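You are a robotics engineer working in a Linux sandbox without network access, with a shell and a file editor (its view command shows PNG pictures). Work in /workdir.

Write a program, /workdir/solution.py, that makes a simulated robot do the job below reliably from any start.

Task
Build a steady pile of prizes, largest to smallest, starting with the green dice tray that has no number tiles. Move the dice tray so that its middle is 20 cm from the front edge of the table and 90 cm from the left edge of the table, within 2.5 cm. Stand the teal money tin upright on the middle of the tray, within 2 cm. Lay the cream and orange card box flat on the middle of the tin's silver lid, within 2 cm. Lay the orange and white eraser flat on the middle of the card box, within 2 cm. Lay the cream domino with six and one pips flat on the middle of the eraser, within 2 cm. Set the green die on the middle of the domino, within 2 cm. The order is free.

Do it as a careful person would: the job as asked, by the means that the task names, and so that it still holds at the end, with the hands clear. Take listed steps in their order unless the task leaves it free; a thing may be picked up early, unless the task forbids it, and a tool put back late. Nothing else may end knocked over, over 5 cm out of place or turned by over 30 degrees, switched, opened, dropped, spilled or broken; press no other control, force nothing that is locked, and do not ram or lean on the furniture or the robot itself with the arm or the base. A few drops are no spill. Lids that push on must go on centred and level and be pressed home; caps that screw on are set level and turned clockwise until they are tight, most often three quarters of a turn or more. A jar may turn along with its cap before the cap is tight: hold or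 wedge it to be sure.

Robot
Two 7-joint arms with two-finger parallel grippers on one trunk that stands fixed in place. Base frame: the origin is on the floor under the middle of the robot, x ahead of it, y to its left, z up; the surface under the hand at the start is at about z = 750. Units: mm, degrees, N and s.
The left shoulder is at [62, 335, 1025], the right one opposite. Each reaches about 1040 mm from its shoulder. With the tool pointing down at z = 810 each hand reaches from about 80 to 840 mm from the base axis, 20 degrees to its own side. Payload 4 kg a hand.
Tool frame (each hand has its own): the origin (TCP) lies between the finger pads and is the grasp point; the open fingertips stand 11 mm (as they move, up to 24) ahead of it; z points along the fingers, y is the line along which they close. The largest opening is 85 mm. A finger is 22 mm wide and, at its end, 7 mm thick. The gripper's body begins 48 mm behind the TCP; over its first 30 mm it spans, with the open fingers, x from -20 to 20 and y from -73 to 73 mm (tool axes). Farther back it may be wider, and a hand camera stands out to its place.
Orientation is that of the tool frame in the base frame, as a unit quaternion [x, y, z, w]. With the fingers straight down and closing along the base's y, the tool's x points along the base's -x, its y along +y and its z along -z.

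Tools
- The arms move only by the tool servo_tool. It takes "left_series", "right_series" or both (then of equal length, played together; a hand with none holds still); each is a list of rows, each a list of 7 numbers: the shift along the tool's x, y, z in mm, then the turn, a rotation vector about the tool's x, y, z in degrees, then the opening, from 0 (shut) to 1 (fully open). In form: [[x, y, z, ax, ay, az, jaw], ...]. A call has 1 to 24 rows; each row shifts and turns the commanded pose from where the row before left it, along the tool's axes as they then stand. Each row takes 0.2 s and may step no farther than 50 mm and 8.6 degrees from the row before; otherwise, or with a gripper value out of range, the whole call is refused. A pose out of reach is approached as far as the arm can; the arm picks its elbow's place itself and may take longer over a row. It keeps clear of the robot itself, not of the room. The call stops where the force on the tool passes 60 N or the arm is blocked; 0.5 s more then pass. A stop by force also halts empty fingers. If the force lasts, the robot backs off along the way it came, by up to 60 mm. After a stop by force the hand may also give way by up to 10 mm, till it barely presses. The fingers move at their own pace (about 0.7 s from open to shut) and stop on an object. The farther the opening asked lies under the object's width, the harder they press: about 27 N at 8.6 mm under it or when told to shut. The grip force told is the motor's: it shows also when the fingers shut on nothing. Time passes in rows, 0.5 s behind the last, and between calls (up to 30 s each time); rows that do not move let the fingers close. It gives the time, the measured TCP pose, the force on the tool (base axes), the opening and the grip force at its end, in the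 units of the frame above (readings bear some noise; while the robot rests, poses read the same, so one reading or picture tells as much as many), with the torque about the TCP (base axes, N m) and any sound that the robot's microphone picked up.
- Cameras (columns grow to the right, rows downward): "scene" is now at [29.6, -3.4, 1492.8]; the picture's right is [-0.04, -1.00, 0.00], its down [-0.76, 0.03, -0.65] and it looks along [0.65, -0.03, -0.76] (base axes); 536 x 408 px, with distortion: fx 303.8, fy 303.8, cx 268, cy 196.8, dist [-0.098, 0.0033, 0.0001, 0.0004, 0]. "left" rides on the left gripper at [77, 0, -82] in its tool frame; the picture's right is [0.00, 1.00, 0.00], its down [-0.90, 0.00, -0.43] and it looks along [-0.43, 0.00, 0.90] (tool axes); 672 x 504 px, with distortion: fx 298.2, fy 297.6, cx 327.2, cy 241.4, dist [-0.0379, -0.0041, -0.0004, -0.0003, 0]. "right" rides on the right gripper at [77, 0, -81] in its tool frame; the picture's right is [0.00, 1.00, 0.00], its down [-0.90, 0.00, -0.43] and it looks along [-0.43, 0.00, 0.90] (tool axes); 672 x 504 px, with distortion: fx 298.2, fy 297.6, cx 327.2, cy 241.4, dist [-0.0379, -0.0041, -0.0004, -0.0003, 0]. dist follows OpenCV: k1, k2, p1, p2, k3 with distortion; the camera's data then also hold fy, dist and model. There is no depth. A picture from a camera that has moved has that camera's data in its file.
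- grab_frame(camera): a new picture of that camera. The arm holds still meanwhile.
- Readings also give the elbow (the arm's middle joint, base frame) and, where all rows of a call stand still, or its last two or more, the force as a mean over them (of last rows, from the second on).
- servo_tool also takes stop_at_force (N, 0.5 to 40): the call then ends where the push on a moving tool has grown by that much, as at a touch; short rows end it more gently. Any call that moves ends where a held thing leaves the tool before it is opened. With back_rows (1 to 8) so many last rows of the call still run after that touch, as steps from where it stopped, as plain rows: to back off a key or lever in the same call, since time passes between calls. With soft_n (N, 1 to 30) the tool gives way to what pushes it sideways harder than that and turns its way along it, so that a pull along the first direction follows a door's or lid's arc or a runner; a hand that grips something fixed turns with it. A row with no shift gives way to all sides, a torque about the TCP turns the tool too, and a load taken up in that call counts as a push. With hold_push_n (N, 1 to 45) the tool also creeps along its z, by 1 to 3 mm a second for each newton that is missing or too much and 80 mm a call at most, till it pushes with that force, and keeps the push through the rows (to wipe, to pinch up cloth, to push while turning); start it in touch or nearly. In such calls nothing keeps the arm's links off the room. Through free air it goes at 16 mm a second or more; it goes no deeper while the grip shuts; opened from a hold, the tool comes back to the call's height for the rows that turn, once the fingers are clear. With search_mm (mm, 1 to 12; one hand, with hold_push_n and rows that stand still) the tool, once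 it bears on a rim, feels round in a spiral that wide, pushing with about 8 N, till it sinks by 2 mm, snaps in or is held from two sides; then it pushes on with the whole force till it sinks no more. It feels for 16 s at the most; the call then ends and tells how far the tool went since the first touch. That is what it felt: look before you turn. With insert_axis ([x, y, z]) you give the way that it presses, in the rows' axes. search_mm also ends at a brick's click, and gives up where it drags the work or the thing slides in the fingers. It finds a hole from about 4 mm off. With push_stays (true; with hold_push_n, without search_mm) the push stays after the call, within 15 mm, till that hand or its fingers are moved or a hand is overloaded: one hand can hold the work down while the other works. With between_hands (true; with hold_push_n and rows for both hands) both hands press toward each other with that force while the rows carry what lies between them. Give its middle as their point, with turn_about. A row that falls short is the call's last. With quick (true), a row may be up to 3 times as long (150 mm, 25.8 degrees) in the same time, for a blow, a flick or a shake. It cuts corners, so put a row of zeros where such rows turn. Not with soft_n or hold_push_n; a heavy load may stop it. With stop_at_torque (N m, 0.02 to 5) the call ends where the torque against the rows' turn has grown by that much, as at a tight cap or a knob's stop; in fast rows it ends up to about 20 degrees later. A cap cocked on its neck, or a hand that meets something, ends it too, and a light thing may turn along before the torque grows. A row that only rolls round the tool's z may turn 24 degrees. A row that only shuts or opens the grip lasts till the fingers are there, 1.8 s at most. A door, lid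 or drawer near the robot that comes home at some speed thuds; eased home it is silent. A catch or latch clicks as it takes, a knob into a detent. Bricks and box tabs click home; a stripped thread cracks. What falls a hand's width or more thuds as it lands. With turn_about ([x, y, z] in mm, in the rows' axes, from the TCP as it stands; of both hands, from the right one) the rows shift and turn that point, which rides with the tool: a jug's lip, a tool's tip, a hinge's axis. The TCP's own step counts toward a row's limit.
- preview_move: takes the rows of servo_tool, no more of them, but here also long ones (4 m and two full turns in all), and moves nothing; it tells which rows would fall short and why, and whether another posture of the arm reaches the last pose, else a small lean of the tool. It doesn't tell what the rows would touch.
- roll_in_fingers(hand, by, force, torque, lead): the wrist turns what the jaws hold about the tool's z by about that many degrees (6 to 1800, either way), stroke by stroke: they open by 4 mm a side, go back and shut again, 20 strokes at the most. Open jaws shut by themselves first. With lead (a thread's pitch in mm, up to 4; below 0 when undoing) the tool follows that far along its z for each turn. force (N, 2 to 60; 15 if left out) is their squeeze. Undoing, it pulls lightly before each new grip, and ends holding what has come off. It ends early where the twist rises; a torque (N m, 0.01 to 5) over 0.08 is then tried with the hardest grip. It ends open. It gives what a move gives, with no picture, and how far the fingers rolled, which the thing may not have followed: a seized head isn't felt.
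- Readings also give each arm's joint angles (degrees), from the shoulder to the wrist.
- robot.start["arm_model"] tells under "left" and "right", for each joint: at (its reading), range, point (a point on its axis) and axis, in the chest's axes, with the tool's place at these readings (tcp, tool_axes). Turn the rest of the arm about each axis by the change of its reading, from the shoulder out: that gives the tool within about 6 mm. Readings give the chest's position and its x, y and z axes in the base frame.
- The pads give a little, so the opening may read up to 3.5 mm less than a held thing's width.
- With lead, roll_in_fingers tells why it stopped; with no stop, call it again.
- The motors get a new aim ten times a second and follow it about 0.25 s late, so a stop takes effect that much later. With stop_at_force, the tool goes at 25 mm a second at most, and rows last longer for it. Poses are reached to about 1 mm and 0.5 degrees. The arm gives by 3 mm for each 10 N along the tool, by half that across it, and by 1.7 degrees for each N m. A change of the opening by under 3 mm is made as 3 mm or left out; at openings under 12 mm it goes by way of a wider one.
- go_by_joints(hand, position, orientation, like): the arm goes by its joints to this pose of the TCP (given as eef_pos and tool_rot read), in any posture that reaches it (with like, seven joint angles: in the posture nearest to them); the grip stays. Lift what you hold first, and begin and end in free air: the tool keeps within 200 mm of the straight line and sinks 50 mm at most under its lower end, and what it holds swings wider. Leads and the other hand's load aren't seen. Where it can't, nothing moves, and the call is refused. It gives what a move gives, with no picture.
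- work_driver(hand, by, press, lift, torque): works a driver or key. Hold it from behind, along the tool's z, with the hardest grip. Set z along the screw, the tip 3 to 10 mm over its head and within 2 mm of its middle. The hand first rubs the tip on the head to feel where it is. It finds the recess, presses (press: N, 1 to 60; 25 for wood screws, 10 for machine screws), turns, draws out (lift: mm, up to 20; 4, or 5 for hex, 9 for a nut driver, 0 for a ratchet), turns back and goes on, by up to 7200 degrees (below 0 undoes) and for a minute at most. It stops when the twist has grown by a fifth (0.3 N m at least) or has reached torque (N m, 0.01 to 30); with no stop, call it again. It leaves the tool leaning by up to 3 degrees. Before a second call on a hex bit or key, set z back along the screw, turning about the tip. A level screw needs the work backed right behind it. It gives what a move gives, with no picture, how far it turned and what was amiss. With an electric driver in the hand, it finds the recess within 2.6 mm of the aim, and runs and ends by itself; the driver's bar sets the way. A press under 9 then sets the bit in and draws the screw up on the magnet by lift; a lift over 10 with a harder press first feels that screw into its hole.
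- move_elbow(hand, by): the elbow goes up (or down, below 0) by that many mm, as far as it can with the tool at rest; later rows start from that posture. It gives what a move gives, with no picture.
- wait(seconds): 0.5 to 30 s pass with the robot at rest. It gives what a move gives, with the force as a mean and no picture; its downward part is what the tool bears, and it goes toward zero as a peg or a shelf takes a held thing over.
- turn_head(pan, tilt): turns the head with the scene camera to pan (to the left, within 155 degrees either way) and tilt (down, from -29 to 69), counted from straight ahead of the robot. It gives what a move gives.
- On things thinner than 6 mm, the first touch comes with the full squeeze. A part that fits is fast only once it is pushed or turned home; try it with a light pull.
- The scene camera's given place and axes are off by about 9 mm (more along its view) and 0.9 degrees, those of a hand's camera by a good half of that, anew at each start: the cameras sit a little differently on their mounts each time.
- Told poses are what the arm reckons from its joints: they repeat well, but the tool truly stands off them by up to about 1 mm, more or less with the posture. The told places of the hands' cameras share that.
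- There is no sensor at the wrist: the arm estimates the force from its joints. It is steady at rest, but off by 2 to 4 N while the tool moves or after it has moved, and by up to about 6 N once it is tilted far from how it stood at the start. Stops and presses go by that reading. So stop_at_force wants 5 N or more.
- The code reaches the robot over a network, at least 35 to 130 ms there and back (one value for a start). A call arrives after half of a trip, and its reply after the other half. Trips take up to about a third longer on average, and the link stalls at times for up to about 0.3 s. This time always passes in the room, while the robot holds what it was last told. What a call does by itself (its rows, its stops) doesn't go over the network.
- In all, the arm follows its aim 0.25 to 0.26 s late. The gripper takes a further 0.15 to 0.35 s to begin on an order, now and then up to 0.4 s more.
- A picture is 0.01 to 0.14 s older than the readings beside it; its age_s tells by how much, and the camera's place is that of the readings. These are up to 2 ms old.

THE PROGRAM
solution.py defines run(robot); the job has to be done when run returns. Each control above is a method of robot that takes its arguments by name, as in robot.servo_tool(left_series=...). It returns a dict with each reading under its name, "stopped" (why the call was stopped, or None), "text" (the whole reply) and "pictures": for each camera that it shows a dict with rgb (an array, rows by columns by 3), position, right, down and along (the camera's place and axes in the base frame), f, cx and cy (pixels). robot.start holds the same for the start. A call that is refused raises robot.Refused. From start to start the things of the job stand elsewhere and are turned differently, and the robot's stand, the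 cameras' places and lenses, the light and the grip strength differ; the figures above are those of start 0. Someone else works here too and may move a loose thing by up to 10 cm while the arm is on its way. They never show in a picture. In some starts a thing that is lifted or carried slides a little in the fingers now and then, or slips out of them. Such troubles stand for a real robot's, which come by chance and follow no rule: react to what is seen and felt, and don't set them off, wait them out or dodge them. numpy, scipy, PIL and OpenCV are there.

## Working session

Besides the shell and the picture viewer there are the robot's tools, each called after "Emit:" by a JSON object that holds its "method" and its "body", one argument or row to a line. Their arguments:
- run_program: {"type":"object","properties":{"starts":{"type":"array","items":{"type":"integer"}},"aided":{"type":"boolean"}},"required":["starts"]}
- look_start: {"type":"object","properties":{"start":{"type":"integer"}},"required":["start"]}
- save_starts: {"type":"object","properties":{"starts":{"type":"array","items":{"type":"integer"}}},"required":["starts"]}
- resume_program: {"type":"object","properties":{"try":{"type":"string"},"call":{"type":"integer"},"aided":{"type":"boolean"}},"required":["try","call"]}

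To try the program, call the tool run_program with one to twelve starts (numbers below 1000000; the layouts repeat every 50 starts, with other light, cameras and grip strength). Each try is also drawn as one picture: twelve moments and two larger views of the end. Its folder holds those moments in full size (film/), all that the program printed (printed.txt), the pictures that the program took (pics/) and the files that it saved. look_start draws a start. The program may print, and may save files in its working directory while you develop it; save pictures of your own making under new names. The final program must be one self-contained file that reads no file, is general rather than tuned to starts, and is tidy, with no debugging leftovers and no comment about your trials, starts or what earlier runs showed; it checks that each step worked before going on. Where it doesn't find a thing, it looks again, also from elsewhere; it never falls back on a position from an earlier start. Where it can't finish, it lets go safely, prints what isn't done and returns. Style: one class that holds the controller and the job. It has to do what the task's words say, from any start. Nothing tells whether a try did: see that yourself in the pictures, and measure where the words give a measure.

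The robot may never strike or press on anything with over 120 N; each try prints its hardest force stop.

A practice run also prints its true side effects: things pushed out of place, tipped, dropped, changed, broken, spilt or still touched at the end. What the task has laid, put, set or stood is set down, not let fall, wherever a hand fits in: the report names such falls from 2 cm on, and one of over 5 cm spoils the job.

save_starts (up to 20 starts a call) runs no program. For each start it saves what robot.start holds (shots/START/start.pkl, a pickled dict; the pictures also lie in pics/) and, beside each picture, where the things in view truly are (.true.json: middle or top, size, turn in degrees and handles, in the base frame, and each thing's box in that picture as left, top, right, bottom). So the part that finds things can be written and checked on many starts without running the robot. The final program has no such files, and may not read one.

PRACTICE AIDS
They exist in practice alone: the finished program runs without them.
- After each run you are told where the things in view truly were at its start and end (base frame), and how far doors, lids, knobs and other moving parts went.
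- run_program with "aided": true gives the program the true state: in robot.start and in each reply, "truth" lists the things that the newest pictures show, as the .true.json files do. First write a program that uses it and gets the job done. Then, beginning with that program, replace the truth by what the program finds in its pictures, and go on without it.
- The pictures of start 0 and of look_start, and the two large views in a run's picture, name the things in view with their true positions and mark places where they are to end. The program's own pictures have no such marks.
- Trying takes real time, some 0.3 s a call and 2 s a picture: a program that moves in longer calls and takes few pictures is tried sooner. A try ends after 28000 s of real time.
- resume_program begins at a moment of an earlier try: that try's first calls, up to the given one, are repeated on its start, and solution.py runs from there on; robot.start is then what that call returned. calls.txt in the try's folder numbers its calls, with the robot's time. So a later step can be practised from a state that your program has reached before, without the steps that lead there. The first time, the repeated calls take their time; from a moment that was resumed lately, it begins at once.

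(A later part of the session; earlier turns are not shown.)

View /workdir/v/m1.png

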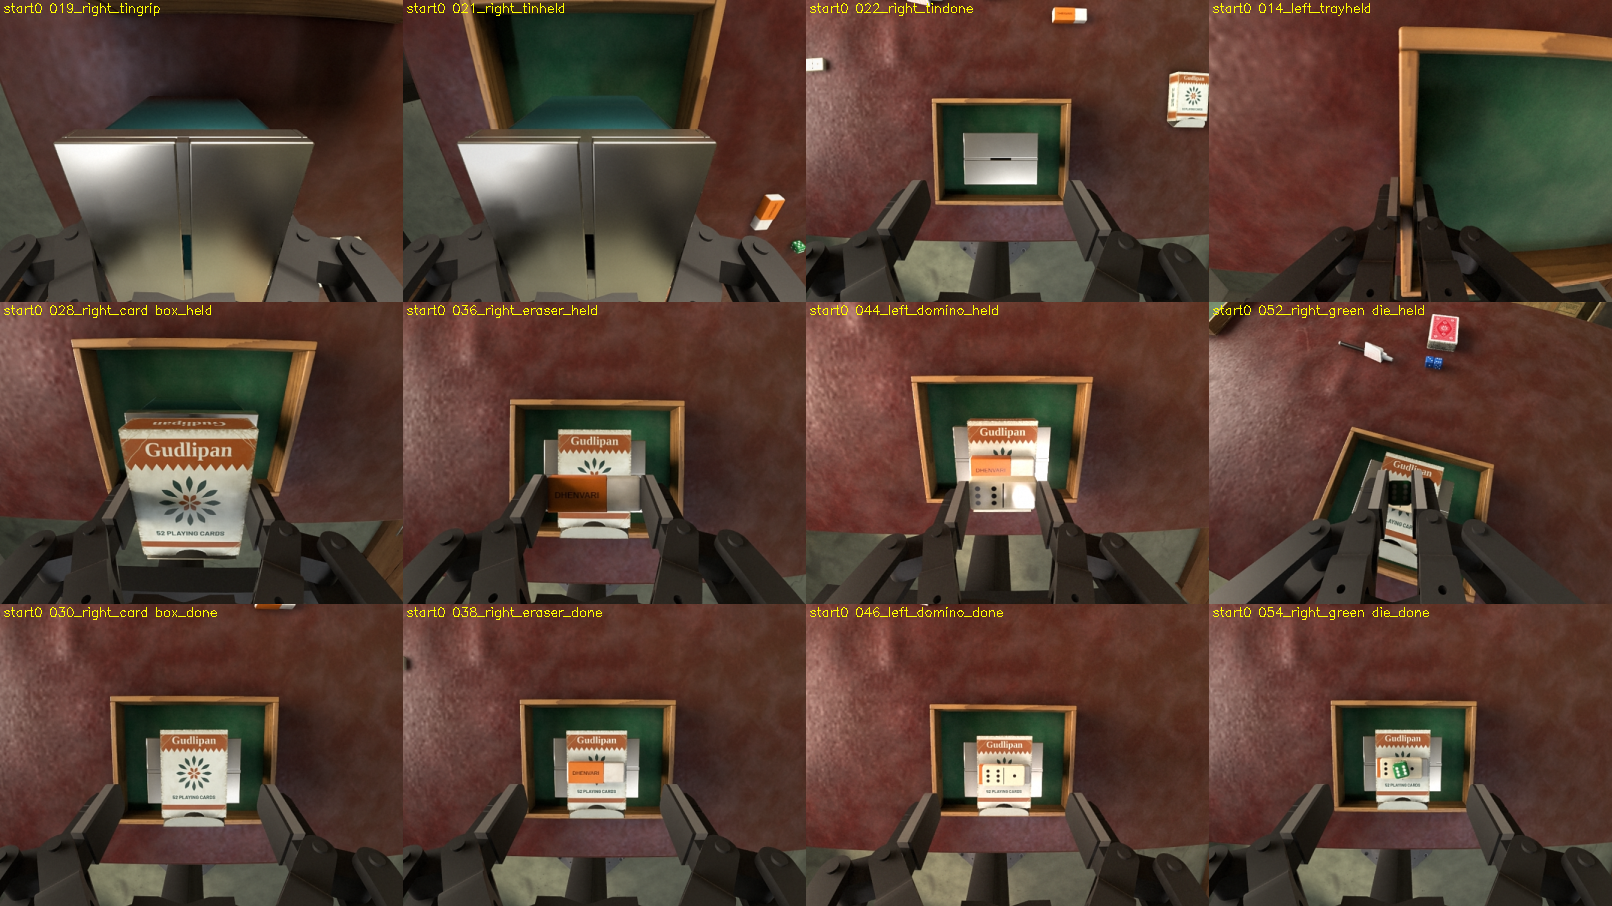

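Emit:
{"method": "run_program", "body": {
  "starts": [1,2,3,4,5,6,7,8],
  "aided": true
}}

```text
start 1: the program ran to its end; ended at 234 s after 158 calls; force stops 0; side effects: none; picture: runs/006_start1/film.png
truly, at the start (base frame, mm): dice tray middle [496.0, 367.0, 769.0], turned -90.0 degrees; table front top [565.0, 50.0, 750.0], turned -90.0 degrees; money tin middle [645.0, -242.0, 793.0], turned -90.0 degrees; dice tray top [496.0, 367.0, 756.0], turned -92.0 degrees; card box middle [717.0, -380.0, 760.0], turned -90.0 degrees; money tin lid middle [645.0, -242.0, 835.0], turned -90.0 degrees; eraser middle [953.0, 148.0, 756.0], turned -90.0 degrees; domino middle [968.0, 268.0, 754.0], turned -90.0 degrees; green die middle [841.0, -250.0, 758.0], turned -99.0 degrees; card box tongue middle [666.0, -380.0, 769.0], turned to -7.1 degrees (shut 0.0, open 95.0)
truly, at the end (base frame, mm): dice tray middle [616.0, 48.0, 769.0], turned -90.0 degrees; table front top [565.0, 50.0, 750.0], turned -90.0 degrees; money tin middle [617.0, 48.0, 799.0], turned -90.0 degrees; dice tray top [616.0, 48.0, 756.0], turned -92.0 degrees; card box middle [615.0, 47.0, 857.0], turned -90.0 degrees; money tin lid middle [617.0, 48.0, 841.0], turned -90.0 degrees; eraser middle [616.0, 47.0, 872.0], turned -90.0 degrees; domino middle [617.0, 47.0, 882.0], turned -90.0 degrees; green die middle [617.0, 47.0, 894.0], turned -99.0 degrees; dice tower middle [630.0, -610.0, 865.0], turned -90.0 degrees
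truly, parts that move: card box tongue turns from 0 (shut) to 95 (open) degrees: -7.1 at the start, -7.1 to -6.1 on the way, -6.1 at the end; card box right tab turns from 90 (shut) to 95 (open) degrees: 80 at the start, 80 to 80 on the way, 80 at the end; card box flap turns from 0 (shut) to 90 (open) degrees: 38.8 at the start, 38.8 to 39.1 on the way, 39.1 at the end; dice cage turns from 0 (shut) to 180 (open) degrees: 0 at the start, 0 to 0 on the way, 0 at the end; paper drawer slides from 0 (shut) to 300 (open) mm: 0 at the start, 0 to 0 on the way, 0 at the end; folded card leaf turns from -50 (shut) to 120 (open) degrees: 0.6 at the start, 0.6 to 0.6 on the way, 0.6 at the end; dice drawer slides from 0 (shut) to 300 (open) mm: 0 at the start, 0 to 0 on the way, 0 at the end
die ('right', -9.0, 20, array([ 835.86012322, -249.18592349,  778.8288499 ])) 686.8148294523648
left go [ 400  480 1100] err [-0.2  0.1 -0.1] 0.25 q [-56   3 -29  95  -3  74  28] F [2.4, 1.0, -0.4] gap 85.0 t 198.6
right go [ 825.7 -247.6  997. ] err [-0.   0.3  0.2] 0.32 q [ 13  58  24  25 -16  79 -12] F [-0.3, -0.5, 1.6] gap 85.0 t 202.7
    truth green die [841.0, -250.0, 758.0] -99.0 0
plan green die ('right', -9.0, 20, array([ 835.86012322, -249.18592349,  778.8288499 ])) 686.8148294523648
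right move [ 835.9 -249.2  838.8] err [ 0.6 -0.3 -0.2] 0.32 q [ 16  64  25  44 -20  56  -9] F [0.3, 0.3, 2.8] gap 85.0 t 204.9
    truth green die [841.0, -250.0, 758.0] -99.0 0
right grip 38 38.2 0.0 [0.8, 1.0, 2.4] 206.5
right move [ 835.9 -249.2  793.8] err [-0.3 -0.4 -0.9] 0.39 q [ 16  67  24  45 -20  52  -9] F [0.0, 0.1, 3.0] gap 38.2 t 207.9
right move [ 835.9 -249.2  778.8] err [-0.2  0.1  0.4] 0.35 q [ 16  68  24  46 -20  50  -9] F [-0.4, 0.7, 2.1] gap 38.2 t 209.3
    truth green die [841.0, -250.0, 758.0] -99.0 0
right grip 6 16.0 33.4 [-0.4, 0.1, 2.2] 210.9
    truth green die [841.0, -250.0, 758.0] -99.0 0
right move [ 835.9 -249.2  954.8] err [ 0.3 -0.8  0.2] 0.26 q [ 13  60  24  29 -17  73 -11] F [-0.4, -0.4, 1.2] gap 16.0 t 213.5
    truth green die [841.0, -251.0, 933.0] -99.0 0
right move [610.9  47.8 954.8] err [ 0.2  1.1 -0.9] 0.46 q [ 56  46  31  62  -9  62 -41] F [1.3, 0.3, 0.9] gap 16.0 t 217.7
    truth green die [616.0, 48.0, 932.0] -99.0 1
right move [610.9  47.8 919.8] err [ 0.1  0.4 -0.3] 0.4 q [ 56  48  31  66 -10  57 -42] F [-0.7, -0.8, 2.8] gap 16.0 t 219.1
   STOPPED stopped in row 11 (right hand): the force on the tool changed by as much as was asked; the commanded pose now lies on the row's line, as far along as the tool got
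right touch [610.9  47.8 914.8] err [0.7 0.1 0.7] 0.52 q [ 56  48  31  66 -10  56 -42] F [-1.2, -0.1, 4.5] gap 16.0 t 221.9
    truth green die [617.0, 47.0, 894.0] -99.0 0
right grip 36 35.9 0.0 [-0.5, 0.0, 1.8] 223.3
right move [610.9  47.8 974.8] err [ 0.2 -0.2  0.4] 0.39 q [ 55  45  31  59  -8  65 -41] F [1.6, 0.7, 0.8] gap 35.9 t 225.1
right grip 85 85.0 0.1 [1.6, 0.5, 0.7] 226.6
right move [615.  50. 986.] err [-0.1  0.8 -1.3] 0.25 q [ 52  43  28  60  -8  63 -32] F [-0.6, -0.6, 1.2] gap 85.0 t 227.6
    truth green die [617.0, 47.0, 894.0] -99.0 0
    truth domino [617.0, 47.0, 882.0] -90.0 0
right go [ 400 -480 1100] err [0.  0.1 0. ] 0.42 q [-55   2 -28  95  -4  74  28] F [0.8, 0.6, 0.8] gap 85.0 t 233.6

start 2: the program ran to its end; ended at 223 s after 158 calls; force stops 0; side effects: card box broken; picture: runs/006_start2/film.png
truly, at the start (base frame, mm): dice tray middle [474.0, 417.0, 769.0], turned -90.0 degrees; table front top [515.0, -50.0, 750.0], turned -90.0 degrees; money tin middle [436.0, -249.0, 793.0], turned -90.0 degrees; dice tray top [474.0, 417.0, 756.0], turned -92.0 degrees; card box middle [865.0, -522.0, 760.0], turned -90.0 degrees; money tin lid middle [436.0, -249.0, 835.0], turned -90.0 degrees; eraser middle [968.0, -135.0, 756.0], turned -90.0 degrees; domino middle [927.0, 243.0, 754.0], turned -90.0 degrees; green die middle [772.0, -321.0, 758.0], turned -91.0 degrees
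truly, at the end (base frame, mm): dice tray middle [565.0, -52.0, 769.0], turned -90.0 degrees; table front top [515.0, -50.0, 750.0], turned -90.0 degrees; money tin middle [565.0, -52.0, 799.0], turned -90.0 degrees; dice tray top [565.0, -52.0, 756.0], turned -92.0 degrees; card box middle [565.0, -52.0, 857.0], turned -90.0 degrees; money tin lid middle [565.0, -52.0, 841.0], turned -90.0 degrees; eraser middle [565.0, -52.0, 872.0], turned -89.0 degrees; domino middle [565.0, -52.0, 882.0], turned -90.0 degrees; green die middle [565.0, -51.0, 894.0], turned -91.0 degrees; dice tower middle [580.0, -710.0, 865.0], turned -90.0 degrees
truly, parts that move: card box tongue turns from 0 (shut) to 95 (open) degrees: -7.1 at the start, -7.1 to -6.2 on the way, -6.2 at the end; card box left tab turns from 90 (shut) to 95 (open) degrees: 80 at the start, 80 to 80 on the way, 80 at the end; card box flap turns from 0 (shut) to 90 (open) degrees: 38.8 at the start, 38.8 to 39.2 on the way, 39.2 at the end; card box right tab turns from 90 (shut) to 95 (open) degrees: 80 at the start, 80 to 80 on the way, 80 at the end; folded card leaf turns from -50 (shut) to 120 (open) degrees: 0.6 at the start, 0.6 to 0.6 on the way, 0.6 at the end; number nine tile turns from 0 (shut) to 118 (open) degrees: -0 at the start, -0 to -0 on the way, -0 at the end; number eight tile turns from 0 (shut) to 118 (open) degrees: -0 at the start, -0 to -0 on the way, -0 at the end; dice drawer slides from 0 (shut) to 300 (open) mm: 0 at the start, 0 to 0 on the way, 0 at the end
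52.0, 872.0] -89.0 0
plan green die ('right', -1.0, 5, array([ 770.65318256, -320.97649121,  777.4122976 ])) 694.206132532859
left go [ 400  480 1100] err [-0.4  0.3 -0.1] 0.4 q [-55   2 -28  95  -4  73  28] F [0.0, -1.5, 0.5] gap 84.7 t 191.8
right go [ 768.  -320.9  997.3] err [ 0.2  0.6 -0.3] 0.33 q [-2 44 -7 54  7 63 -6] F [0.5, -0.1, 2.8] gap 84.7 t 194.6
    truth green die [772.0, -321.0, 758.0] -91.0 0
plan green die ('right', -1.0, 5, array([ 770.65318256, -320.97649121,  777.4122976 ])) 694.206132532859
right move [ 770.7 -321.   837.4] err [-0.8 -0.2 -0.2] 0.43 q [-1 63 -6 40  6 72 -4] F [0.6, -1.6, 1.6] gap 84.7 t 196.5
    truth green die [772.0, -321.0, 758.0] -91.0 0
right grip 38 38.0 0.0 [1.3, -0.4, 1.1] 197.9
right move [ 770.7 -321.   792.4] err [ 0.5 -0.5  0.4] 0.34 q [-1 66 -6 41  6 68 -4] F [2.1, -0.1, 1.3] gap 38.0 t 199.3
right move [ 770.7 -321.   777.4] err [-0.3  0.4 -0.3] 0.45 q [-1 67 -5 42  6 66 -4] F [1.7, -0.3, 0.3] gap 38.0 t 200.6
    truth green die [772.0, -321.0, 758.0] -91.0 0
right grip 6 16.0 25.9 [1.8, -0.2, 0.6] 202.1
    truth green die [772.0, -321.0, 758.0] -91.0 0
right move [ 770.7 -321.   953.4] err [-0.9  0.6 -0. ] 0.17 q [ 0 62 -5 22  5 91 -3] F [2.1, -0.9, -0.7] gap 16.0 t 204.5
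    truth green die [771.0, -320.0, 934.0] -91.0 0
right move [563.7 -52.  953.4] err [-0.6 -0.8 -1.1] 0.11 q [ 27  37  -5  71   6  68 -35] F [1.2, -1.2, 0.4] gap 16.0 t 208.1
    truth green die [564.0, -53.0, 933.0] -91.0 0
right move [563.7 -52.  918.4] err [0.5 0.4 0.7] 0.18 q [ 27  39  -5  74   7  63 -35] F [2.3, -1.9, -0.1] gap 16.0 t 209.4
   STOPPED stopped in row 12 (right hand): the force on the tool changed by as much as was asked; the commanded pose now lies on the row's line, as far along as the tool got
right touch [563.7 -52.  913.4] err [ 0.2  0.4 -0.6] 0.18 q [ 28  40  -5  75   7  62 -35] F [0.5, -1.0, 1.1] gap 16.0 t 212.2
    truth green die [565.0, -52.0, 894.0] -91.0 0
right grip 36 36.1 0.0 [0.8, -0.9, -0.2] 213.5
right move [563.7 -52.  973.4] err [ 0.1 -0.4  0.4] 0.07 q [ 28  36  -5  69   6  71 -34] F [1.5, 0.4, -0.7] gap 36.1 t 215.5
right grip 85 85.1 0.0 [2.0, 0.1, 0.5] 217.0
right move [565. -50. 986.] err [ 0.  -0.5  0. ] 0.23 q [ 34  28  -1  85  15  52 -42] F [1.0, 1.4, 0.5] gap 85.1 t 218.2
    truth green die [565.0, -51.0, 894.0] -91.0 0
    truth domino [565.0, -52.0, 882.0] -90.0 0
right go [ 400 -480 1100] err [0.  0.  0.5] 0.26 q [-54   2 -27  95  -3  74  27] F [1.5, 0.9, -0.4] gap 85.1 t 223.1

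start 3: the program ran to its end; ended at 223 s after 158 calls; force stops 0; side effects: green die was dropped, not set down; domino was dropped, not set down; picture: runs/006_start3/film.png
truly, at the start (base frame, mm): dice tray middle [520.0, 284.0, 769.0], turned -90.0 degrees; table front top [515.0, -50.0, 750.0], turned -90.0 degrees; money tin middle [589.0, -352.0, 793.0], turned -90.0 degrees; dice tray top [520.0, 284.0, 756.0], turned -92.0 degrees; card box middle [724.0, -252.0, 760.0], turned -90.0 degrees; money tin lid middle [589.0, -352.0, 835.0], turned -90.0 degrees; eraser middle [852.0, -208.0, 756.0], turned -90.0 degrees; domino middle [946.0, 171.0, 754.0], turned -90.0 degrees; green die middle [895.0, -163.0, 758.0], turned 0.0 degrees; card box tongue middle [673.0, -252.0, 769.0], turned to -7.1 degrees (shut 0.0, open 95.0); card box flap middle [672.0, -252.0, 758.0], turned to 38.8 degrees (shut 0.0, open 90.0); card box left tab middle [678.0, -224.0, 760.0], turned to 80.0 degrees (shut 90.0, open 95.0); folded card leaf middle [851.0, 103.0, 764.0], turned to 0.6 degrees (shut -50.0, open 120.0); black sketch pen middle [859.0, 131.0, 755.0], turned 77.0 degrees; pen cap middle [850.0, 74.0, 756.0], turned 77.0 degrees
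truly, at the end (base frame, mm): dice tray middle [565.0, -52.0, 769.0], turned -90.0 degrees; table front top [515.0, -50.0, 750.0], turned -90.0 degrees; money tin middle [565.0, -52.0, 799.0], turned -90.0 degrees; dice tray top [565.0, -52.0, 756.0], turned -92.0 degrees; card box middle [564.0, -52.0, 857.0], turned -90.0 degrees; money tin lid middle [565.0, -52.0, 841.0], turned -90.0 degrees; eraser middle [863.0, -159.0, 756.0], turned -94.0 degrees; domino middle [893.0, -27.0, 754.0], turned -90.0 degrees; green die middle [891.0, -79.0, 758.0], turned 0.0 degrees; dice tower middle [580.0, -710.0, 865.0], turned -90.0 degrees
truly, parts that move: card box tongue turns from 0 (shut) to 95 (open) degrees: -7.1 at the start, -7.1 to -6.4 on the way, -6.4 at the end; card box flap turns from 0 (shut) to 90 (open) degrees: 38.8 at the start, 38.8 to 39.1 on the way, 39.1 at the end; card box left tab turns from 90 (shut) to 95 (open) degrees: 80 at the start, 80 to 80 on the way, 80 at the end; folded card leaf turns from -50 (shut) to 120 (open) degrees: 0.6 at the start, 0.6 to 0.6 on the way, 0.6 at the end; card box right tab turns from 90 (shut) to 95 (open) degrees: 80 at the start, 80 to 80 on the way, 80 at the end; number nine tile turns from 0 (shut) to 118 (open) degrees: -0 at the start, -0 to -0 on the way, -0 at the end; number eight tile turns from 0 (shut) to 118 (open) degrees: -0 at the start, -0 to -0 on the way, -0 at the end; dice drawer slides from 0 (shut) to 300 (open) mm: 0 at the start, 0 to 0 on the way, 0 at the end
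ap 85.2 t 190.9
    truth green die [895.0, -163.0, 758.0] 0.0 0
plan green die ('right', 0.0, 30, array([ 887.55419623, -163.        ,  778.75831966])) 698.7448853687857
right move [ 887.6 -163.   838.8] err [-0.6 -0.7 -0.4] 0.23 q [ 19  68  18  38 -12  46 -10] F [0.6, -0.1, -0.6] gap 85.2 t 192.7
    truth green die [895.0, -163.0, 758.0] 0.0 0
right grip 38 37.9 0.1 [1.3, 0.2, -0.7] 194.3
right move [ 887.6 -163.   793.8] err [-0.7 -0.2 -0.2] 0.15 q [ 19  71  19  40 -14  42  -9] F [1.0, -0.2, -0.8] gap 37.9 t 195.7
right move [ 887.6 -163.   778.8] err [0.3 0.2 0.4] 0.23 q [ 19  72  19  40 -14  41 -10] F [1.1, 0.1, -0.6] gap 37.9 t 196.8
    truth green die [895.0, -163.0, 758.0] 0.0 0
right grip 6 16.1 40.2 [1.2, 0.4, -1.0] 198.2
    truth green die [895.0, -163.0, 758.0] 0.0 0
right move [ 887.6 -163.   954.8] err [-0.3  0.2  0. ] 0.19 q [ 17  64  19  23 -12  64 -11] F [0.3, 0.5, -1.0] gap 16.1 t 200.8
    truth green die [894.0, -163.0, 933.0] 0.0 0
   NOTE right hand out of reach, approached as far as the arm can row 4 (row 4: joint 4 at its end (1 is at the shoulder); short by 33.0 mm and 0.0 degrees)
right move [885.6 -27.  954.8] err [ -0.5 -68.6  -1.8] 0.44 q [ 20  74  22   2 -12  76 -19] F [1.2, -0.6, -0.5] gap 16.1 t 203.1
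    truth green die [892.0, -96.0, 932.0] 0.0 0
   NOTE right hand out of reach, approached as far as the arm can row 3 (row 3: joint 4 at its end (1 is at the shoulder); short by 19.0 mm and 0.0 degrees)
right move [885.6 -27.  919.8] err [ -2.2 -52.1  25.4] 0.89 q [ 21  74  30   2 -19  75 -20] F [1.4, 0.2, -1.2] gap 16.1 t 205.9
right touch [885.6 -27.  914.8] err [ -1.7 -51.4  18.7] 0.75 q [ 23  72  29  10 -18  70 -19] F [1.1, 0.3, -0.4] gap 16.1 t 208.8
    truth green die [891.0, -79.0, 912.0] 0.0 1
   NOTE heard thud
right grip 36 35.5 0.1 [1.3, 0.3, -0.5] 210.1
   NOTE right hand out of reach, approached as far as the arm can row 3 (row 3: joint 4 at its end (1 is at the shoulder); short by 14.0 mm and 0.0 degrees)
right move [885.6 -27.  974.8] err [ -3.2 -42.  -34. ] 0.95 q [ 22  74  35   2 -24  75 -21] F [1.2, 0.2, -1.0] gap 35.5 t 211.4
right grip 85 84.7 0.0 [1.2, 0.2, -1.1] 213.3
right move [565. -50. 986.] err [ 0.4 -1.8 -0.6] 0.28 q [ 59  31  39  86 -12  51 -21] F [1.2, -0.2, -0.1] gap 84.7 t 216.2
    truth green die [891.0, -79.0, 758.0] 0.0 0
    truth domino [893.0, -27.0, 754.0] -90.0 0
right go [ 400 -480 1100] err [ 0.4  0.2 -0.2] 0.27 q [-54   3 -27  95  -4  74  28] F [1.2, -0.3, 0.0] gap 84.7 t 223.0

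start 4: the program ran to its end; ended at 218 s after 158 calls; force stops 0; side effects: none; picture: runs/006_start4/film.png
truly, at the start (base frame, mm): dice tray middle [536.0, 350.0, 769.0], turned -90.0 degrees; table front top [515.0, 0.0, 750.0], turned -90.0 degrees; money tin middle [426.0, -206.0, 793.0], turned -90.0 degrees; dice tray top [536.0, 350.0, 756.0], turned -92.0 degrees; card box middle [793.0, -410.0, 760.0], turned -90.0 degrees; money tin lid middle [426.0, -206.0, 835.0], turned -90.0 degrees; eraser middle [939.0, 157.0, 756.0], turned -90.0 degrees; domino middle [729.0, 325.0, 754.0], turned -90.0 degrees; green die middle [696.0, -163.0, 758.0], turned 85.0 degrees; card box left tab middle [747.0, -382.0, 760.0], turned to 80.0 degrees (shut 90.0, open 95.0); card box tongue middle [742.0, -410.0, 769.0], turned to -7.1 degrees (shut 0.0, open 95.0); card box flap middle [741.0, -410.0, 758.0], turned to 38.8 degrees (shut 0.0, open 90.0)
truly, at the end (base frame, mm): dice tray middle [567.0, -2.0, 769.0], turned -90.0 degrees; table front top [515.0, 0.0, 750.0], turned -90.0 degrees; money tin middle [567.0, -2.0, 799.0], turned -90.0 degrees; dice tray top [567.0, -2.0, 756.0], turned -92.0 degrees; card box middle [568.0, -2.0, 857.0], turned -90.0 degrees; money tin lid middle [567.0, -2.0, 841.0], turned -90.0 degrees; eraser middle [569.0, -1.0, 872.0], turned -90.0 degrees; domino middle [569.0, 0.0, 882.0], turned -90.0 degrees; green die middle [569.0, -1.0, 894.0], turned 85.0 degrees; dice tower middle [580.0, -660.0, 865.0], turned -90.0 degrees
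truly, parts that move: card box left tab turns from 90 (shut) to 95 (open) degrees: 80 at the start, 80 to 80 on the way, 80 at the end; card box tongue turns from 0 (shut) to 95 (open) degrees: -7.1 at the start, -7.1 to -6.2 on the way, -6.2 at the end; card box flap turns from 0 (shut) to 90 (open) degrees: 38.8 at the start, 38.8 to 39.2 on the way, 39.2 at the end; card box right tab turns from 90 (shut) to 95 (open) degrees: 80 at the start, 80 to 80 on the way, 80 at the end; dice cage turns from 0 (shut) to 180 (open) degrees: 0 at the start, 0 to 0 on the way, 0 at the end; number nine tile turns from 0 (shut) to 118 (open) degrees: -0 at the start, -0 to -0 on the way, -0 at the end; dice drawer slides from 0 (shut) to 300 (open) mm: 0 at the start, 0 to 0 on the way, 0 at the end; folded card leaf turns from -50 (shut) to 120 (open) degrees: 0.6 at the start, 0.6 to 0.6 on the way, 0.6 at the end
] -90.0 0
plan green die ('right', -5.0, 0, array([ 696.        , -163.        ,  776.54699315])) 669.763030795796
left go [ 400  480 1100] err [-0.1  0.4  0.2] 0.34 q [-55   3 -28  95  -4  74  28] F [0.4, -0.3, 0.3] gap 84.8 t 186.5
right go [ 696.  -163.   996.5] err [ 0.1  0.4 -0.4] 0.4 q [ 11  38 -14  66  20  60 -33] F [2.2, -1.5, 2.7] gap 85.1 t 190.3
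    truth green die [696.0, -163.0, 758.0] 85.0 0
plan green die ('right', -5.0, 0, array([ 696.        , -163.        ,  776.54699315])) 669.763030795796
right move [ 696.  -163.   836.5] err [ 0.2 -0.1  0.3] 0.3 q [  8  60 -17  50  16  72 -27] F [0.8, 0.2, 1.1] gap 85.1 t 192.1
    truth green die [696.0, -163.0, 758.0] 85.0 0
right grip 38 38.1 0.1 [0.7, 0.2, 1.0] 193.9
right move [ 696.  -163.   791.5] err [ 0.5  0.3 -0.3] 0.34 q [  8  63 -17  52  16  67 -27] F [0.6, 0.1, 0.1] gap 38.1 t 195.4
right move [ 696.  -163.   776.5] err [0.5 0.4 0.4] 0.23 q [  9  64 -16  52  16  66 -28] F [1.3, -0.6, 0.5] gap 38.1 t 196.6
    truth green die [696.0, -163.0, 758.0] 85.0 0
right grip 6 16.0 29.3 [1.3, -0.6, 0.7] 198.0
    truth green die [696.0, -163.0, 758.0] 85.0 1
right move [ 696.  -163.   952.5] err [ 0.5 -0.2 -0. ] 0.23 q [ 10  56 -16  36  13  89 -25] F [2.7, 0.4, -0.5] gap 16.0 t 200.4
    truth green die [696.0, -163.0, 934.0] 85.0 1
right move [569.   -1.  952.5] err [-1.  -0.1 -0. ] 0.41 q [ 25  46 -18  55  13  80 -45] F [1.8, -1.2, 1.3] gap 16.0 t 202.8
    truth green die [568.0, -1.0, 934.0] 85.0 1
right move [569.   -1.  917.5] err [ 0.  -0.1  0.4] 0.34 q [ 25  48 -18  60  14  75 -46] F [1.6, 0.0, 1.0] gap 16.0 t 204.1
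   STOPPED stopped in row 10 (right hand): the force on the tool changed by as much as was asked; the commanded pose now lies on the row's line, as far along as the tool got
right touch [569.   -1.  912.5] err [0.1 0.4 0.3] 0.34 q [ 25  48 -18  60  14  74 -46] F [1.0, 0.0, 2.7] gap 16.0 t 206.6
    truth green die [569.0, -1.0, 894.0] 85.0 1
right grip 36 36.0 0.0 [1.2, 0.1, 1.5] 207.8
right move [569.   -1.  972.5] err [-0.2  0.4 -0.4] 0.23 q [ 26  46 -18  53  13  83 -45] F [1.0, 0.1, -0.4] gap 36.0 t 209.6
right grip 85 85.1 0.2 [1.4, 0.4, 0.0] 211.1
right move [565.   0. 986.] err [ 0.4 -1.1  0.2] 0.47 q [ 31  33 -13  77  24  58 -53] F [4.1, 1.2, 3.0] gap 85.1 t 212.5
    truth green die [569.0, -1.0, 894.0] 85.0 0
    truth domino [569.0, 0.0, 882.0] -90.0 0
right go [ 400 -480 1100] err [-0.4  0.5 -0.1] 0.13 q [-51   2 -24  95  -4  74  28] F [1.7, 0.9, 1.9] gap 85.1 t 217.3

start 5: the program ran to its end; ended at 223 s after 158 calls; force stops 0; side effects: none; picture: runs/006_start5/film.png
truly, at the start (base frame, mm): dice tray middle [442.0, 478.0, 769.0], turned -90.0 degrees; table front top [465.0, 50.0, 750.0], turned -90.0 degrees; money tin middle [385.0, -233.0, 793.0], turned -90.0 degrees; dice tray top [442.0, 478.0, 756.0], turned -92.0 degrees; card box middle [597.0, -273.0, 760.0], turned -90.0 degrees; money tin lid middle [385.0, -233.0, 835.0], turned -90.0 degrees; eraser middle [792.0, -63.0, 756.0], turned -90.0 degrees; domino middle [924.0, 191.0, 754.0], turned -90.0 degrees; green die middle [669.0, -152.0, 758.0], turned 45.0 degrees; card box tongue middle [546.0, -273.0, 769.0], turned to -7.1 degrees (shut 0.0, open 95.0); card box flap middle [545.0, -273.0, 758.0], turned to 38.8 degrees (shut 0.0, open 90.0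); folded card leaf middle [801.0, 203.0, 764.0], turned to 0.6 degrees (shut -50.0, open 120.0); black sketch pen middle [809.0, 231.0, 755.0], turned 77.0 degrees; pen cap middle [800.0, 174.0, 756.0], turned 77.0 degrees; folded card middle [808.0, 201.0, 750.0], turned -104.0 degrees; blue die middle [811.0, 77.0, 759.0], turned -83.0 degrees
truly, at the end (base frame, mm): dice tray middle [515.0, 48.0, 769.0], turned -90.0 degrees; table front top [465.0, 50.0, 750.0], turned -90.0 degrees; money tin middle [515.0, 48.0, 799.0], turned -90.0 degrees; dice tray top [515.0, 48.0, 756.0], turned -92.0 degrees; card box middle [514.0, 48.0, 857.0], turned -90.0 degrees; money tin lid middle [515.0, 48.0, 841.0], turned -90.0 degrees; eraser middle [514.0, 47.0, 872.0], turned -90.0 degrees; domino middle [518.0, 50.0, 882.0], turned -91.0 degrees; green die middle [518.0, 48.0, 894.0], turned 44.0 degrees; dice tower middle [530.0, -610.0, 865.0], turned -90.0 degrees; score pad middle [450.0, -762.0, 754.0], turned -93.0 degrees
truly, parts that move: card box tongue turns from 0 (shut) to 95 (open) degrees: -7.1 at the start, -7.1 to -6.3 on the way, -6.3 at the end; card box flap turns from 0 (shut) to 90 (open) degrees: 38.8 at the start, 38.8 to 39.2 on the way, 39.2 at the end; folded card leaf turns from -50 (shut) to 120 (open) degrees: 0.6 at the start, 0.6 to 0.6 on the way, 0.6 at the end; dice cage turns from 0 (shut) to 180 (open) degrees: 0 at the start, 0 to 0 on the way, 0 at the end; card box left tab turns from 90 (shut) to 95 (open) degrees: 80 at the start, 80 to 80 on the way, 80 at the end; dice drawer slides from 0 (shut) to 300 (open) mm: 0 at the start, 0 to 0 on the way, 0 at the end; paper drawer slides from 0 (shut) to 300 (open) mm: 0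 at the start, 0 to 0 on the way, 0 at the end
en die ('right', -45.0, 0, array([ 669.        , -152.        ,  776.54699315])) 647.2870440699168
left go [ 400  480 1100] err [0.1 0.3 0.5] 0.16 q [-52   2 -25  95  -4  74  28] F [1.3, -1.5, 0.0] gap 85.3 t 187.6
right go [ 669.  -152.   996.5] err [ 0.1 -0.4  0.1] 0.31 q [ 22  42  -6  58  24  75 -77] F [-1.5, 0.3, 1.3] gap 84.8 t 193.6
    truth green die [669.0, -152.0, 758.0] 45.0 0
plan green die ('right', -45.0, 0, array([ 669.        , -152.        ,  776.54699315])) 647.2870440699168
right move [ 669.  -152.   836.5] err [ 0.1 -0.1 -0.2] 0.41 q [ 10  56 -15  57  14  68 -69] F [0.1, 0.9, -0.6] gap 84.8 t 195.4
    truth green die [669.0, -152.0, 758.0] 45.0 0
right grip 38 37.7 0.1 [-0.8, 1.4, 1.9] 197.1
right move [ 669.  -152.   791.5] err [-0.4 -0.2 -0.6] 0.41 q [ 10  59 -14  59  13  64 -69] F [-1.7, 0.1, 1.3] gap 37.7 t 198.4
right move [ 669.  -152.   776.5] err [0.1 0.2 0.8] 0.27 q [ 10  60 -14  60  14  61 -69] F [-0.5, 1.7, 1.5] gap 37.7 t 199.6
    truth green die [669.0, -152.0, 758.0] 45.0 0
right grip 6 16.4 37.1 [-0.7, 1.7, 1.5] 201.0
    truth green die [668.0, -153.0, 759.0] 45.0 3
right move [ 669.  -152.   952.5] err [ 0.  -0.1 -0. ] 0.23 q [ 11  51 -15  46  12  85 -67] F [-1.2, 1.1, -0.5] gap 16.4 t 203.4
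    truth green die [669.0, -153.0, 934.0] 45.0 3
right move [514.   46.  952.5] err [ 0.   0.  -1.2] 0.26 q [ 32  44 -16  61  11  77 -91] F [0.2, -0.4, 0.0] gap 16.4 t 206.3
    truth green die [514.0, 45.0, 933.0] 45.0 2
right move [514.   46.  917.5] err [ 0.2 -0.2 -0.9] 0.36 q [ 32  45 -15  64  12  72 -92] F [-2.0, 1.0, 1.6] gap 16.4 t 207.5
   STOPPED stopped in row 10 (right hand): the force on the tool changed by as much as was asked; the commanded pose now lies on the row's line, as far along as the tool got
right touch [514.   46.  912.5] err [ 0.7  0.2 -0. ] 0.51 q [ 32  45 -15  65  12  71 -92] F [-1.8, 0.5, 1.5] gap 16.0 t 210.2
    truth green die [514.0, 45.0, 894.0] 45.0 2
right grip 36 36.0 0.0 [-0.2, 0.8, 0.8] 211.4
right move [514.   46.  972.5] err [ 0.2 -0.4  0.3] 0.23 q [ 33  43 -15  58  10  80 -91] F [-1.7, 1.4, 2.2] gap 36.0 t 213.3
right grip 85 85.3 0.0 [-1.8, -0.4, -0.1] 214.9
right move [515.  50. 986.] err [-0.1 -0.2  0.3] 0.3 q [ 36  33 -19  78  30  61 -63] F [-0.9, 1.0, 0.3] gap 85.3 t 217.5
    truth green die [518.0, 48.0, 894.0] 44.0 0
    truth domino [518.0, 50.0, 882.0] -91.0 0
right go [ 400 -480 1100] err [-0.1  0.5  0.1] 0.33 q [-54   3 -28  95  -3  74  27] F [-0.1, 1.1, 0.5] gap 85.3 t 222.9

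start 6: the program ran to its end; ended at 216 s after 158 calls; force stops 0; side effects: none; picture: runs/006_start6/film.png
truly, at the start (base frame, mm): dice tray middle [538.0, 219.0, 769.0], turned -90.0 degrees; table front top [515.0, -50.0, 750.0], turned -90.0 degrees; money tin middle [475.0, -352.0, 793.0], turned -90.0 degrees; dice tray top [538.0, 219.0, 756.0], turned -92.0 degrees; card box middle [700.0, -221.0, 760.0], turned -90.0 degrees; money tin lid middle [475.0, -352.0, 835.0], turned -90.0 degrees; eraser middle [670.0, 134.0, 756.0], turned -90.0 degrees; domino middle [723.0, 265.0, 754.0], turned -90.0 degrees; green die middle [893.0, -377.0, 758.0], turned -67.0 degrees; card box tongue middle [649.0, -221.0, 769.0], turned to -7.1 degrees (shut 0.0, open 95.0); card box flap middle [648.0, -221.0, 758.0], turned to 38.8 degrees (shut 0.0, open 90.0); card box left tab middle [654.0, -193.0, 760.0], turned to 80.0 degrees (shut 90.0, open 95.0); folded card leaf middle [851.0, 103.0, 764.0], turned to 0.6 degrees (shut -50.0, open 120.0); black sketch pen middle [859.0, 131.0, 755.0], turned 77.0 degrees; pen cap middle [850.0, 74.0, 756.0], turned 77.0 degrees
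truly, at the end (base frame, mm): dice tray middle [566.0, -52.0, 769.0], turned -90.0 degrees; table front top [515.0, -50.0, 750.0], turned -90.0 degrees; money tin middle [566.0, -53.0, 799.0], turned -90.0 degrees; dice tray top [566.0, -52.0, 756.0], turned -92.0 degrees; card box middle [566.0, -54.0, 857.0], turned -90.0 degrees; money tin lid middle [566.0, -53.0, 841.0], turned -90.0 degrees; eraser middle [567.0, -53.0, 872.0], turned -90.0 degrees; domino middle [566.0, -53.0, 882.0], turned -90.0 degrees; green die middle [564.0, -53.0, 894.0], turned -67.0 degrees; dice tower middle [580.0, -710.0, 865.0], turned -90.0 degrees
truly, parts that move: card box tongue turns from 0 (shut) to 95 (open) degrees: -7.1 at the start, -7.1 to -6.3 on the way, -6.3 at the end; card box flap turns from 0 (shut) to 90 (open) degrees: 38.8 at the start, 38.8 to 39.2 on the way, 39.2 at the end; card box left tab turns from 90 (shut) to 95 (open) degrees: 80 at the start, 80 to 80 on the way, 80 at the end; folded card leaf turns from -50 (shut) to 120 (open) degrees: 0.6 at the start, 0.6 to 0.6 on the way, 0.6 at the end; card box right tab turns from 90 (shut) to 95 (open) degrees: 80 at the start, 80 to 80 on the way, 80 at the end; number nine tile turns from 0 (shut) to 118 (open) degrees: -0 at the start, -0 to -0 on the way, -0 at the end; number eight tile turns from 0 (shut) to 118 (open) degrees: -0 at the start, -0 to -0 on the way, -0 at the end; dice drawer slides from 0 (shut) to 300 (open) mm: 0 at the start, 0 to 0 on the way, 0 at the end
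plan green die ('right', 23.0, 30, array([ 886.14610149, -379.90930731,  778.75831966])) 696.0286770133672
left go [ 400  480 1100] err [-0.1  0.8 -0.2] 0.42 q [-51   2 -24  95  -4  74  28] F [-0.3, -1.3, 0.2] gap 85.1 t 182.2
right go [ 872.3 -385.8  994.7] err [ 0.3  0.6 -0.4] 0.13 q [ -8  61   9  23 -26  72  37] F [1.0, 1.7, 0.1] gap 85.1 t 186.1
    truth green die [893.0, -377.0, 758.0] -67.0 0
plan green die ('right', 23.0, 30, array([ 886.14610149, -379.90930731,  778.75831966])) 696.0286770133672
right move [ 886.1 -379.9  838.8] err [-0.1 -0.3  0.3] 0.11 q [ -7  67   8  38 -29  52  45] F [1.1, 2.8, 0.9] gap 85.1 t 188.0
    truth green die [893.0, -377.0, 758.0] -67.0 0
right grip 38 38.0 0.1 [1.0, 2.5, 0.6] 189.4
right move [ 886.1 -379.9  793.8] err [-0.2 -0.3 -0.3] 0.13 q [ -7  70   7  39 -30  48  47] F [2.5, 2.5, 0.0] gap 38.0 t 190.8
right move [ 886.1 -379.9  778.8] err [1.1 0.5 0.3] 0.51 q [ -8  71   6  40 -30  46  48] F [1.6, 3.6, 1.1] gap 38.0 t 191.9
    truth green die [893.0, -377.0, 758.0] -67.0 0
right grip 6 16.0 19.0 [1.7, 3.2, 1.4] 193.3
    truth green die [893.0, -377.0, 758.0] -66.0 1
right move [ 886.1 -379.9  954.8] err [-0.4 -0.5  0.1] 0.11 q [ -8  64   9  24 -26  68  37] F [2.2, 3.2, 0.1] gap 16.0 t 195.8
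    truth green die [892.0, -379.0, 933.0] -67.0 1
right move [558.1 -55.9 954.8] err [0.7 0.  2.3] 0.31 q [ 48  24  24 104 -16  25   7] F [2.8, 1.7, -0.3] gap 16.0 t 200.4
    truth green die [565.0, -54.0, 934.0] -67.0 1
right move [558.1 -55.9 919.8] err [-0.3 -0.3 -0.1] 0.41 q [ 44  27  19 107 -18  18  10] F [0.9, 1.0, 0.0] gap 16.0 t 201.8
   STOPPED stopped in row 8 (right hand): the force on the tool changed by as much as was asked; the commanded pose now lies on the row's line, as far along as the tool got
right touch [558.1 -55.9 914.8] err [0.5 0.6 1.7] 0.4 q [ 44  27  19 108 -18  18  10] F [0.0, 1.9, 1.9] gap 16.0 t 203.8
    truth green die [565.0, -53.0, 894.0] -67.0 1
right grip 36 36.1 0.0 [0.2, 1.9, 0.4] 205.2
right move [558.1 -55.9 974.8] err [-0.7 -0.4  0.3] 0.26 q [ 48  22  24 103 -14  27   5] F [1.9, 1.3, 0.2] gap 36.1 t 207.0
right grip 85 85.1 0.1 [2.5, 1.2, 0.8] 208.5
right move [565. -50. 986.] err [-0.3  0.4  0.1] 0.38 q [ 58  31  37  85 -10  52 -23] F [1.0, 1.7, 0.8] gap 85.1 t 210.1
    truth green die [564.0, -53.0, 894.0] -67.0 0
    truth domino [566.0, -53.0, 882.0] -90.0 0
right go [ 400 -480 1100] err [-0.1  0.1 -0.4] 0.42 q [-50   2 -23  96  -4  73  28] F [3.2, 1.4, 0.2] gap 85.1 t 216.0

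start 7: the program ran to its end; ended at 228 s after 158 calls; force stops 0; side effects: none; picture: runs/006_start7/film.png
truly, at the start (base frame, mm): dice tray middle [470.0, 318.0, 769.0], turned -90.0 degrees; table front top [465.0, 0.0, 750.0], turned -90.0 degrees; money tin middle [453.0, -198.0, 793.0], turned -90.0 degrees; dice tray top [470.0, 318.0, 756.0], turned -92.0 degrees; card box middle [790.0, -174.0, 760.0], turned -90.0 degrees; money tin lid middle [453.0, -198.0, 835.0], turned -90.0 degrees; eraser middle [710.0, 56.0, 756.0], turned -90.0 degrees; domino middle [846.0, 297.0, 754.0], turned -90.0 degrees; green die middle [752.0, -332.0, 758.0], turned -62.0 degrees; card box tongue middle [739.0, -174.0, 769.0], turned to -7.1 degrees (shut 0.0, open 95.0)
truly, at the end (base frame, mm): dice tray middle [516.0, -2.0, 769.0], turned -90.0 degrees; table front top [465.0, 0.0, 750.0], turned -90.0 degrees; money tin middle [517.0, -3.0, 799.0], turned -90.0 degrees; dice tray top [516.0, -2.0, 756.0], turned -92.0 degrees; card box middle [518.0, -4.0, 857.0], turned -90.0 degrees; money tin lid middle [517.0, -3.0, 841.0], turned -90.0 degrees; eraser middle [520.0, -5.0, 872.0], turned -90.0 degrees; domino middle [519.0, -6.0, 882.0], turned -90.0 degrees; green die middle [519.0, -6.0, 894.0], turned -62.0 degrees; dice tower middle [530.0, -660.0, 865.0], turned -90.0 degrees
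truly, parts that move: card box tongue turns from 0 (shut) to 95 (open) degrees: -7.1 at the start, -7.1 to -6.2 on the way, -6.2 at the end; card box right tab turns from 90 (shut) to 95 (open) degrees: 80 at the start, 80 to 80 on the way, 80 at the end; dice cage turns from 0 (shut) to 180 (open) degrees: 0 at the start, 0 to 0 on the way, 0 at the end; card box flap turns from 0 (shut) to 90 (open) degrees: 38.8 at the start, 38.8 to 39.2 on the way, 39.2 at the end; folded card leaf turns from -50 (shut) to 120 (open) degrees: 0.6 at the start, 0.6 to 0.6 on the way, 0.6 at the end; number nine tile turns from 0 (shut) to 118 (open) degrees: -0 at the start, -0 to -0 on the way, -0 at the end; number eight tile turns from 0 (shut) to 118 (open) degrees: -0 at the start, -0 to -0 on the way, -0 at the end; dice drawer slides from 0 (shut) to 300 (open) mm: 0 at the start, 0 to 0 on the way, 0 at the end
 eraser [519.0, -5.0, 872.0] -90.0 0
plan green die ('right', 28.0, 5, array([ 750.81064964, -332.63238881,  777.4122976 ])) 677.7422267877525
left go [ 400  480 1100] err [ 0.3  0.4 -0.2] 0.24 q [-54   3 -27  95  -3  74  27] F [-0.7, -0.9, -0.6] gap 85.1 t 193.2
right go [ 748.5 -333.9  997.3] err [0.3 0.1 0. ] 0.27 q [-8 43 -7 55 -6 65 34] F [-0.4, -1.0, -2.1] gap 85.1 t 196.2
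    truth green die [752.0, -332.0, 758.0] -62.0 0
plan green die ('right', 28.0, 5, array([ 750.81064964, -332.63238881,  777.4122976 ])) 677.7422267877525
right move [ 750.8 -332.6  837.4] err [-1.1  0.2 -0.2] 0.28 q [-2 60 -2 46 -1 69 30] F [0.5, -0.1, -0.7] gap 85.1 t 198.2
    truth green die [752.0, -332.0, 758.0] -62.0 0
right grip 38 37.6 0.1 [0.5, -0.1, -0.6] 199.7
right move [ 750.8 -332.6  792.4] err [ 0.2  0.7 -0.4] 0.28 q [-2 63 -2 48 -1 64 30] F [-0.2, -0.1, -0.6] gap 37.6 t 201.2
right move [ 750.8 -332.6  777.4] err [ 0.5 -0.7  0.5] 0.22 q [-2 64 -2 49 -1 63 29] F [0.7, 0.4, -1.2] gap 37.6 t 202.4
    truth green die [752.0, -332.0, 758.0] -62.0 0
right grip 6 16.0 23.7 [0.4, 0.4, -1.5] 204.0
    truth green die [753.0, -333.0, 758.0] -62.0 0
right move [ 750.8 -332.6  953.4] err [-0.2  1.1 -1. ] 0.27 q [-2 57 -2 32 -1 87 29] F [-1.6, -0.4, -0.8] gap 16.0 t 206.5
    truth green die [752.0, -331.0, 933.0] -62.0 0
right move [517.8  -6.6 953.4] err [-0.8 -0.7 -0.5] 0.4 q [34 35 -3 76  3 65 -9] F [-0.3, -0.5, 0.2] gap 16.0 t 210.9
    truth green die [518.0, -7.0, 933.0] -62.0 1
right move [517.8  -6.6 918.4] err [-0.4 -0.1 -0.4] 0.17 q [34 37 -3 79  3 59 -9] F [-0.1, 1.1, 0.4] gap 16.0 t 212.2
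   STOPPED stopped in row 10 (right hand): the force on the tool changed by as much as was asked; the commanded pose now lies on the row's line, as far along as the tool got
right touch [517.8  -6.6 913.4] err [-0.   0.2  0.5] 0.17 q [34 37 -3 80  3 59 -9] F [-0.2, 0.5, 1.7] gap 16.0 t 214.8
    truth green die [519.0, -6.0, 894.0] -62.0 0
right grip 36 35.9 0.1 [0.4, 0.8, 0.5] 216.2
right move [517.8  -6.6 973.4] err [-0.6 -0.9  0.2] 0.32 q [34 34 -3 74  2 68 -9] F [-1.2, -0.1, -1.0] gap 35.9 t 218.3
right grip 85 85.1 0.0 [-1.2, -0.1, -1.1] 219.9
right move [515.   0. 986.] err [0.2 0.1 0.9] 0.4 q [ 49  27   9  86  11  53 -47] F [-0.4, -1.1, -0.6] gap 85.1 t 221.7
    truth green die [519.0, -6.0, 894.0] -62.0 0
    truth domino [519.0, -6.0, 882.0] -90.0 0
right go [ 400 -480 1100] err [-0.3 -0.6  0.4] 0.12 q [-52   2 -25  95  -4  74  28] F [0.6, 0.0, -0.6] gap 85.1 t 227.4

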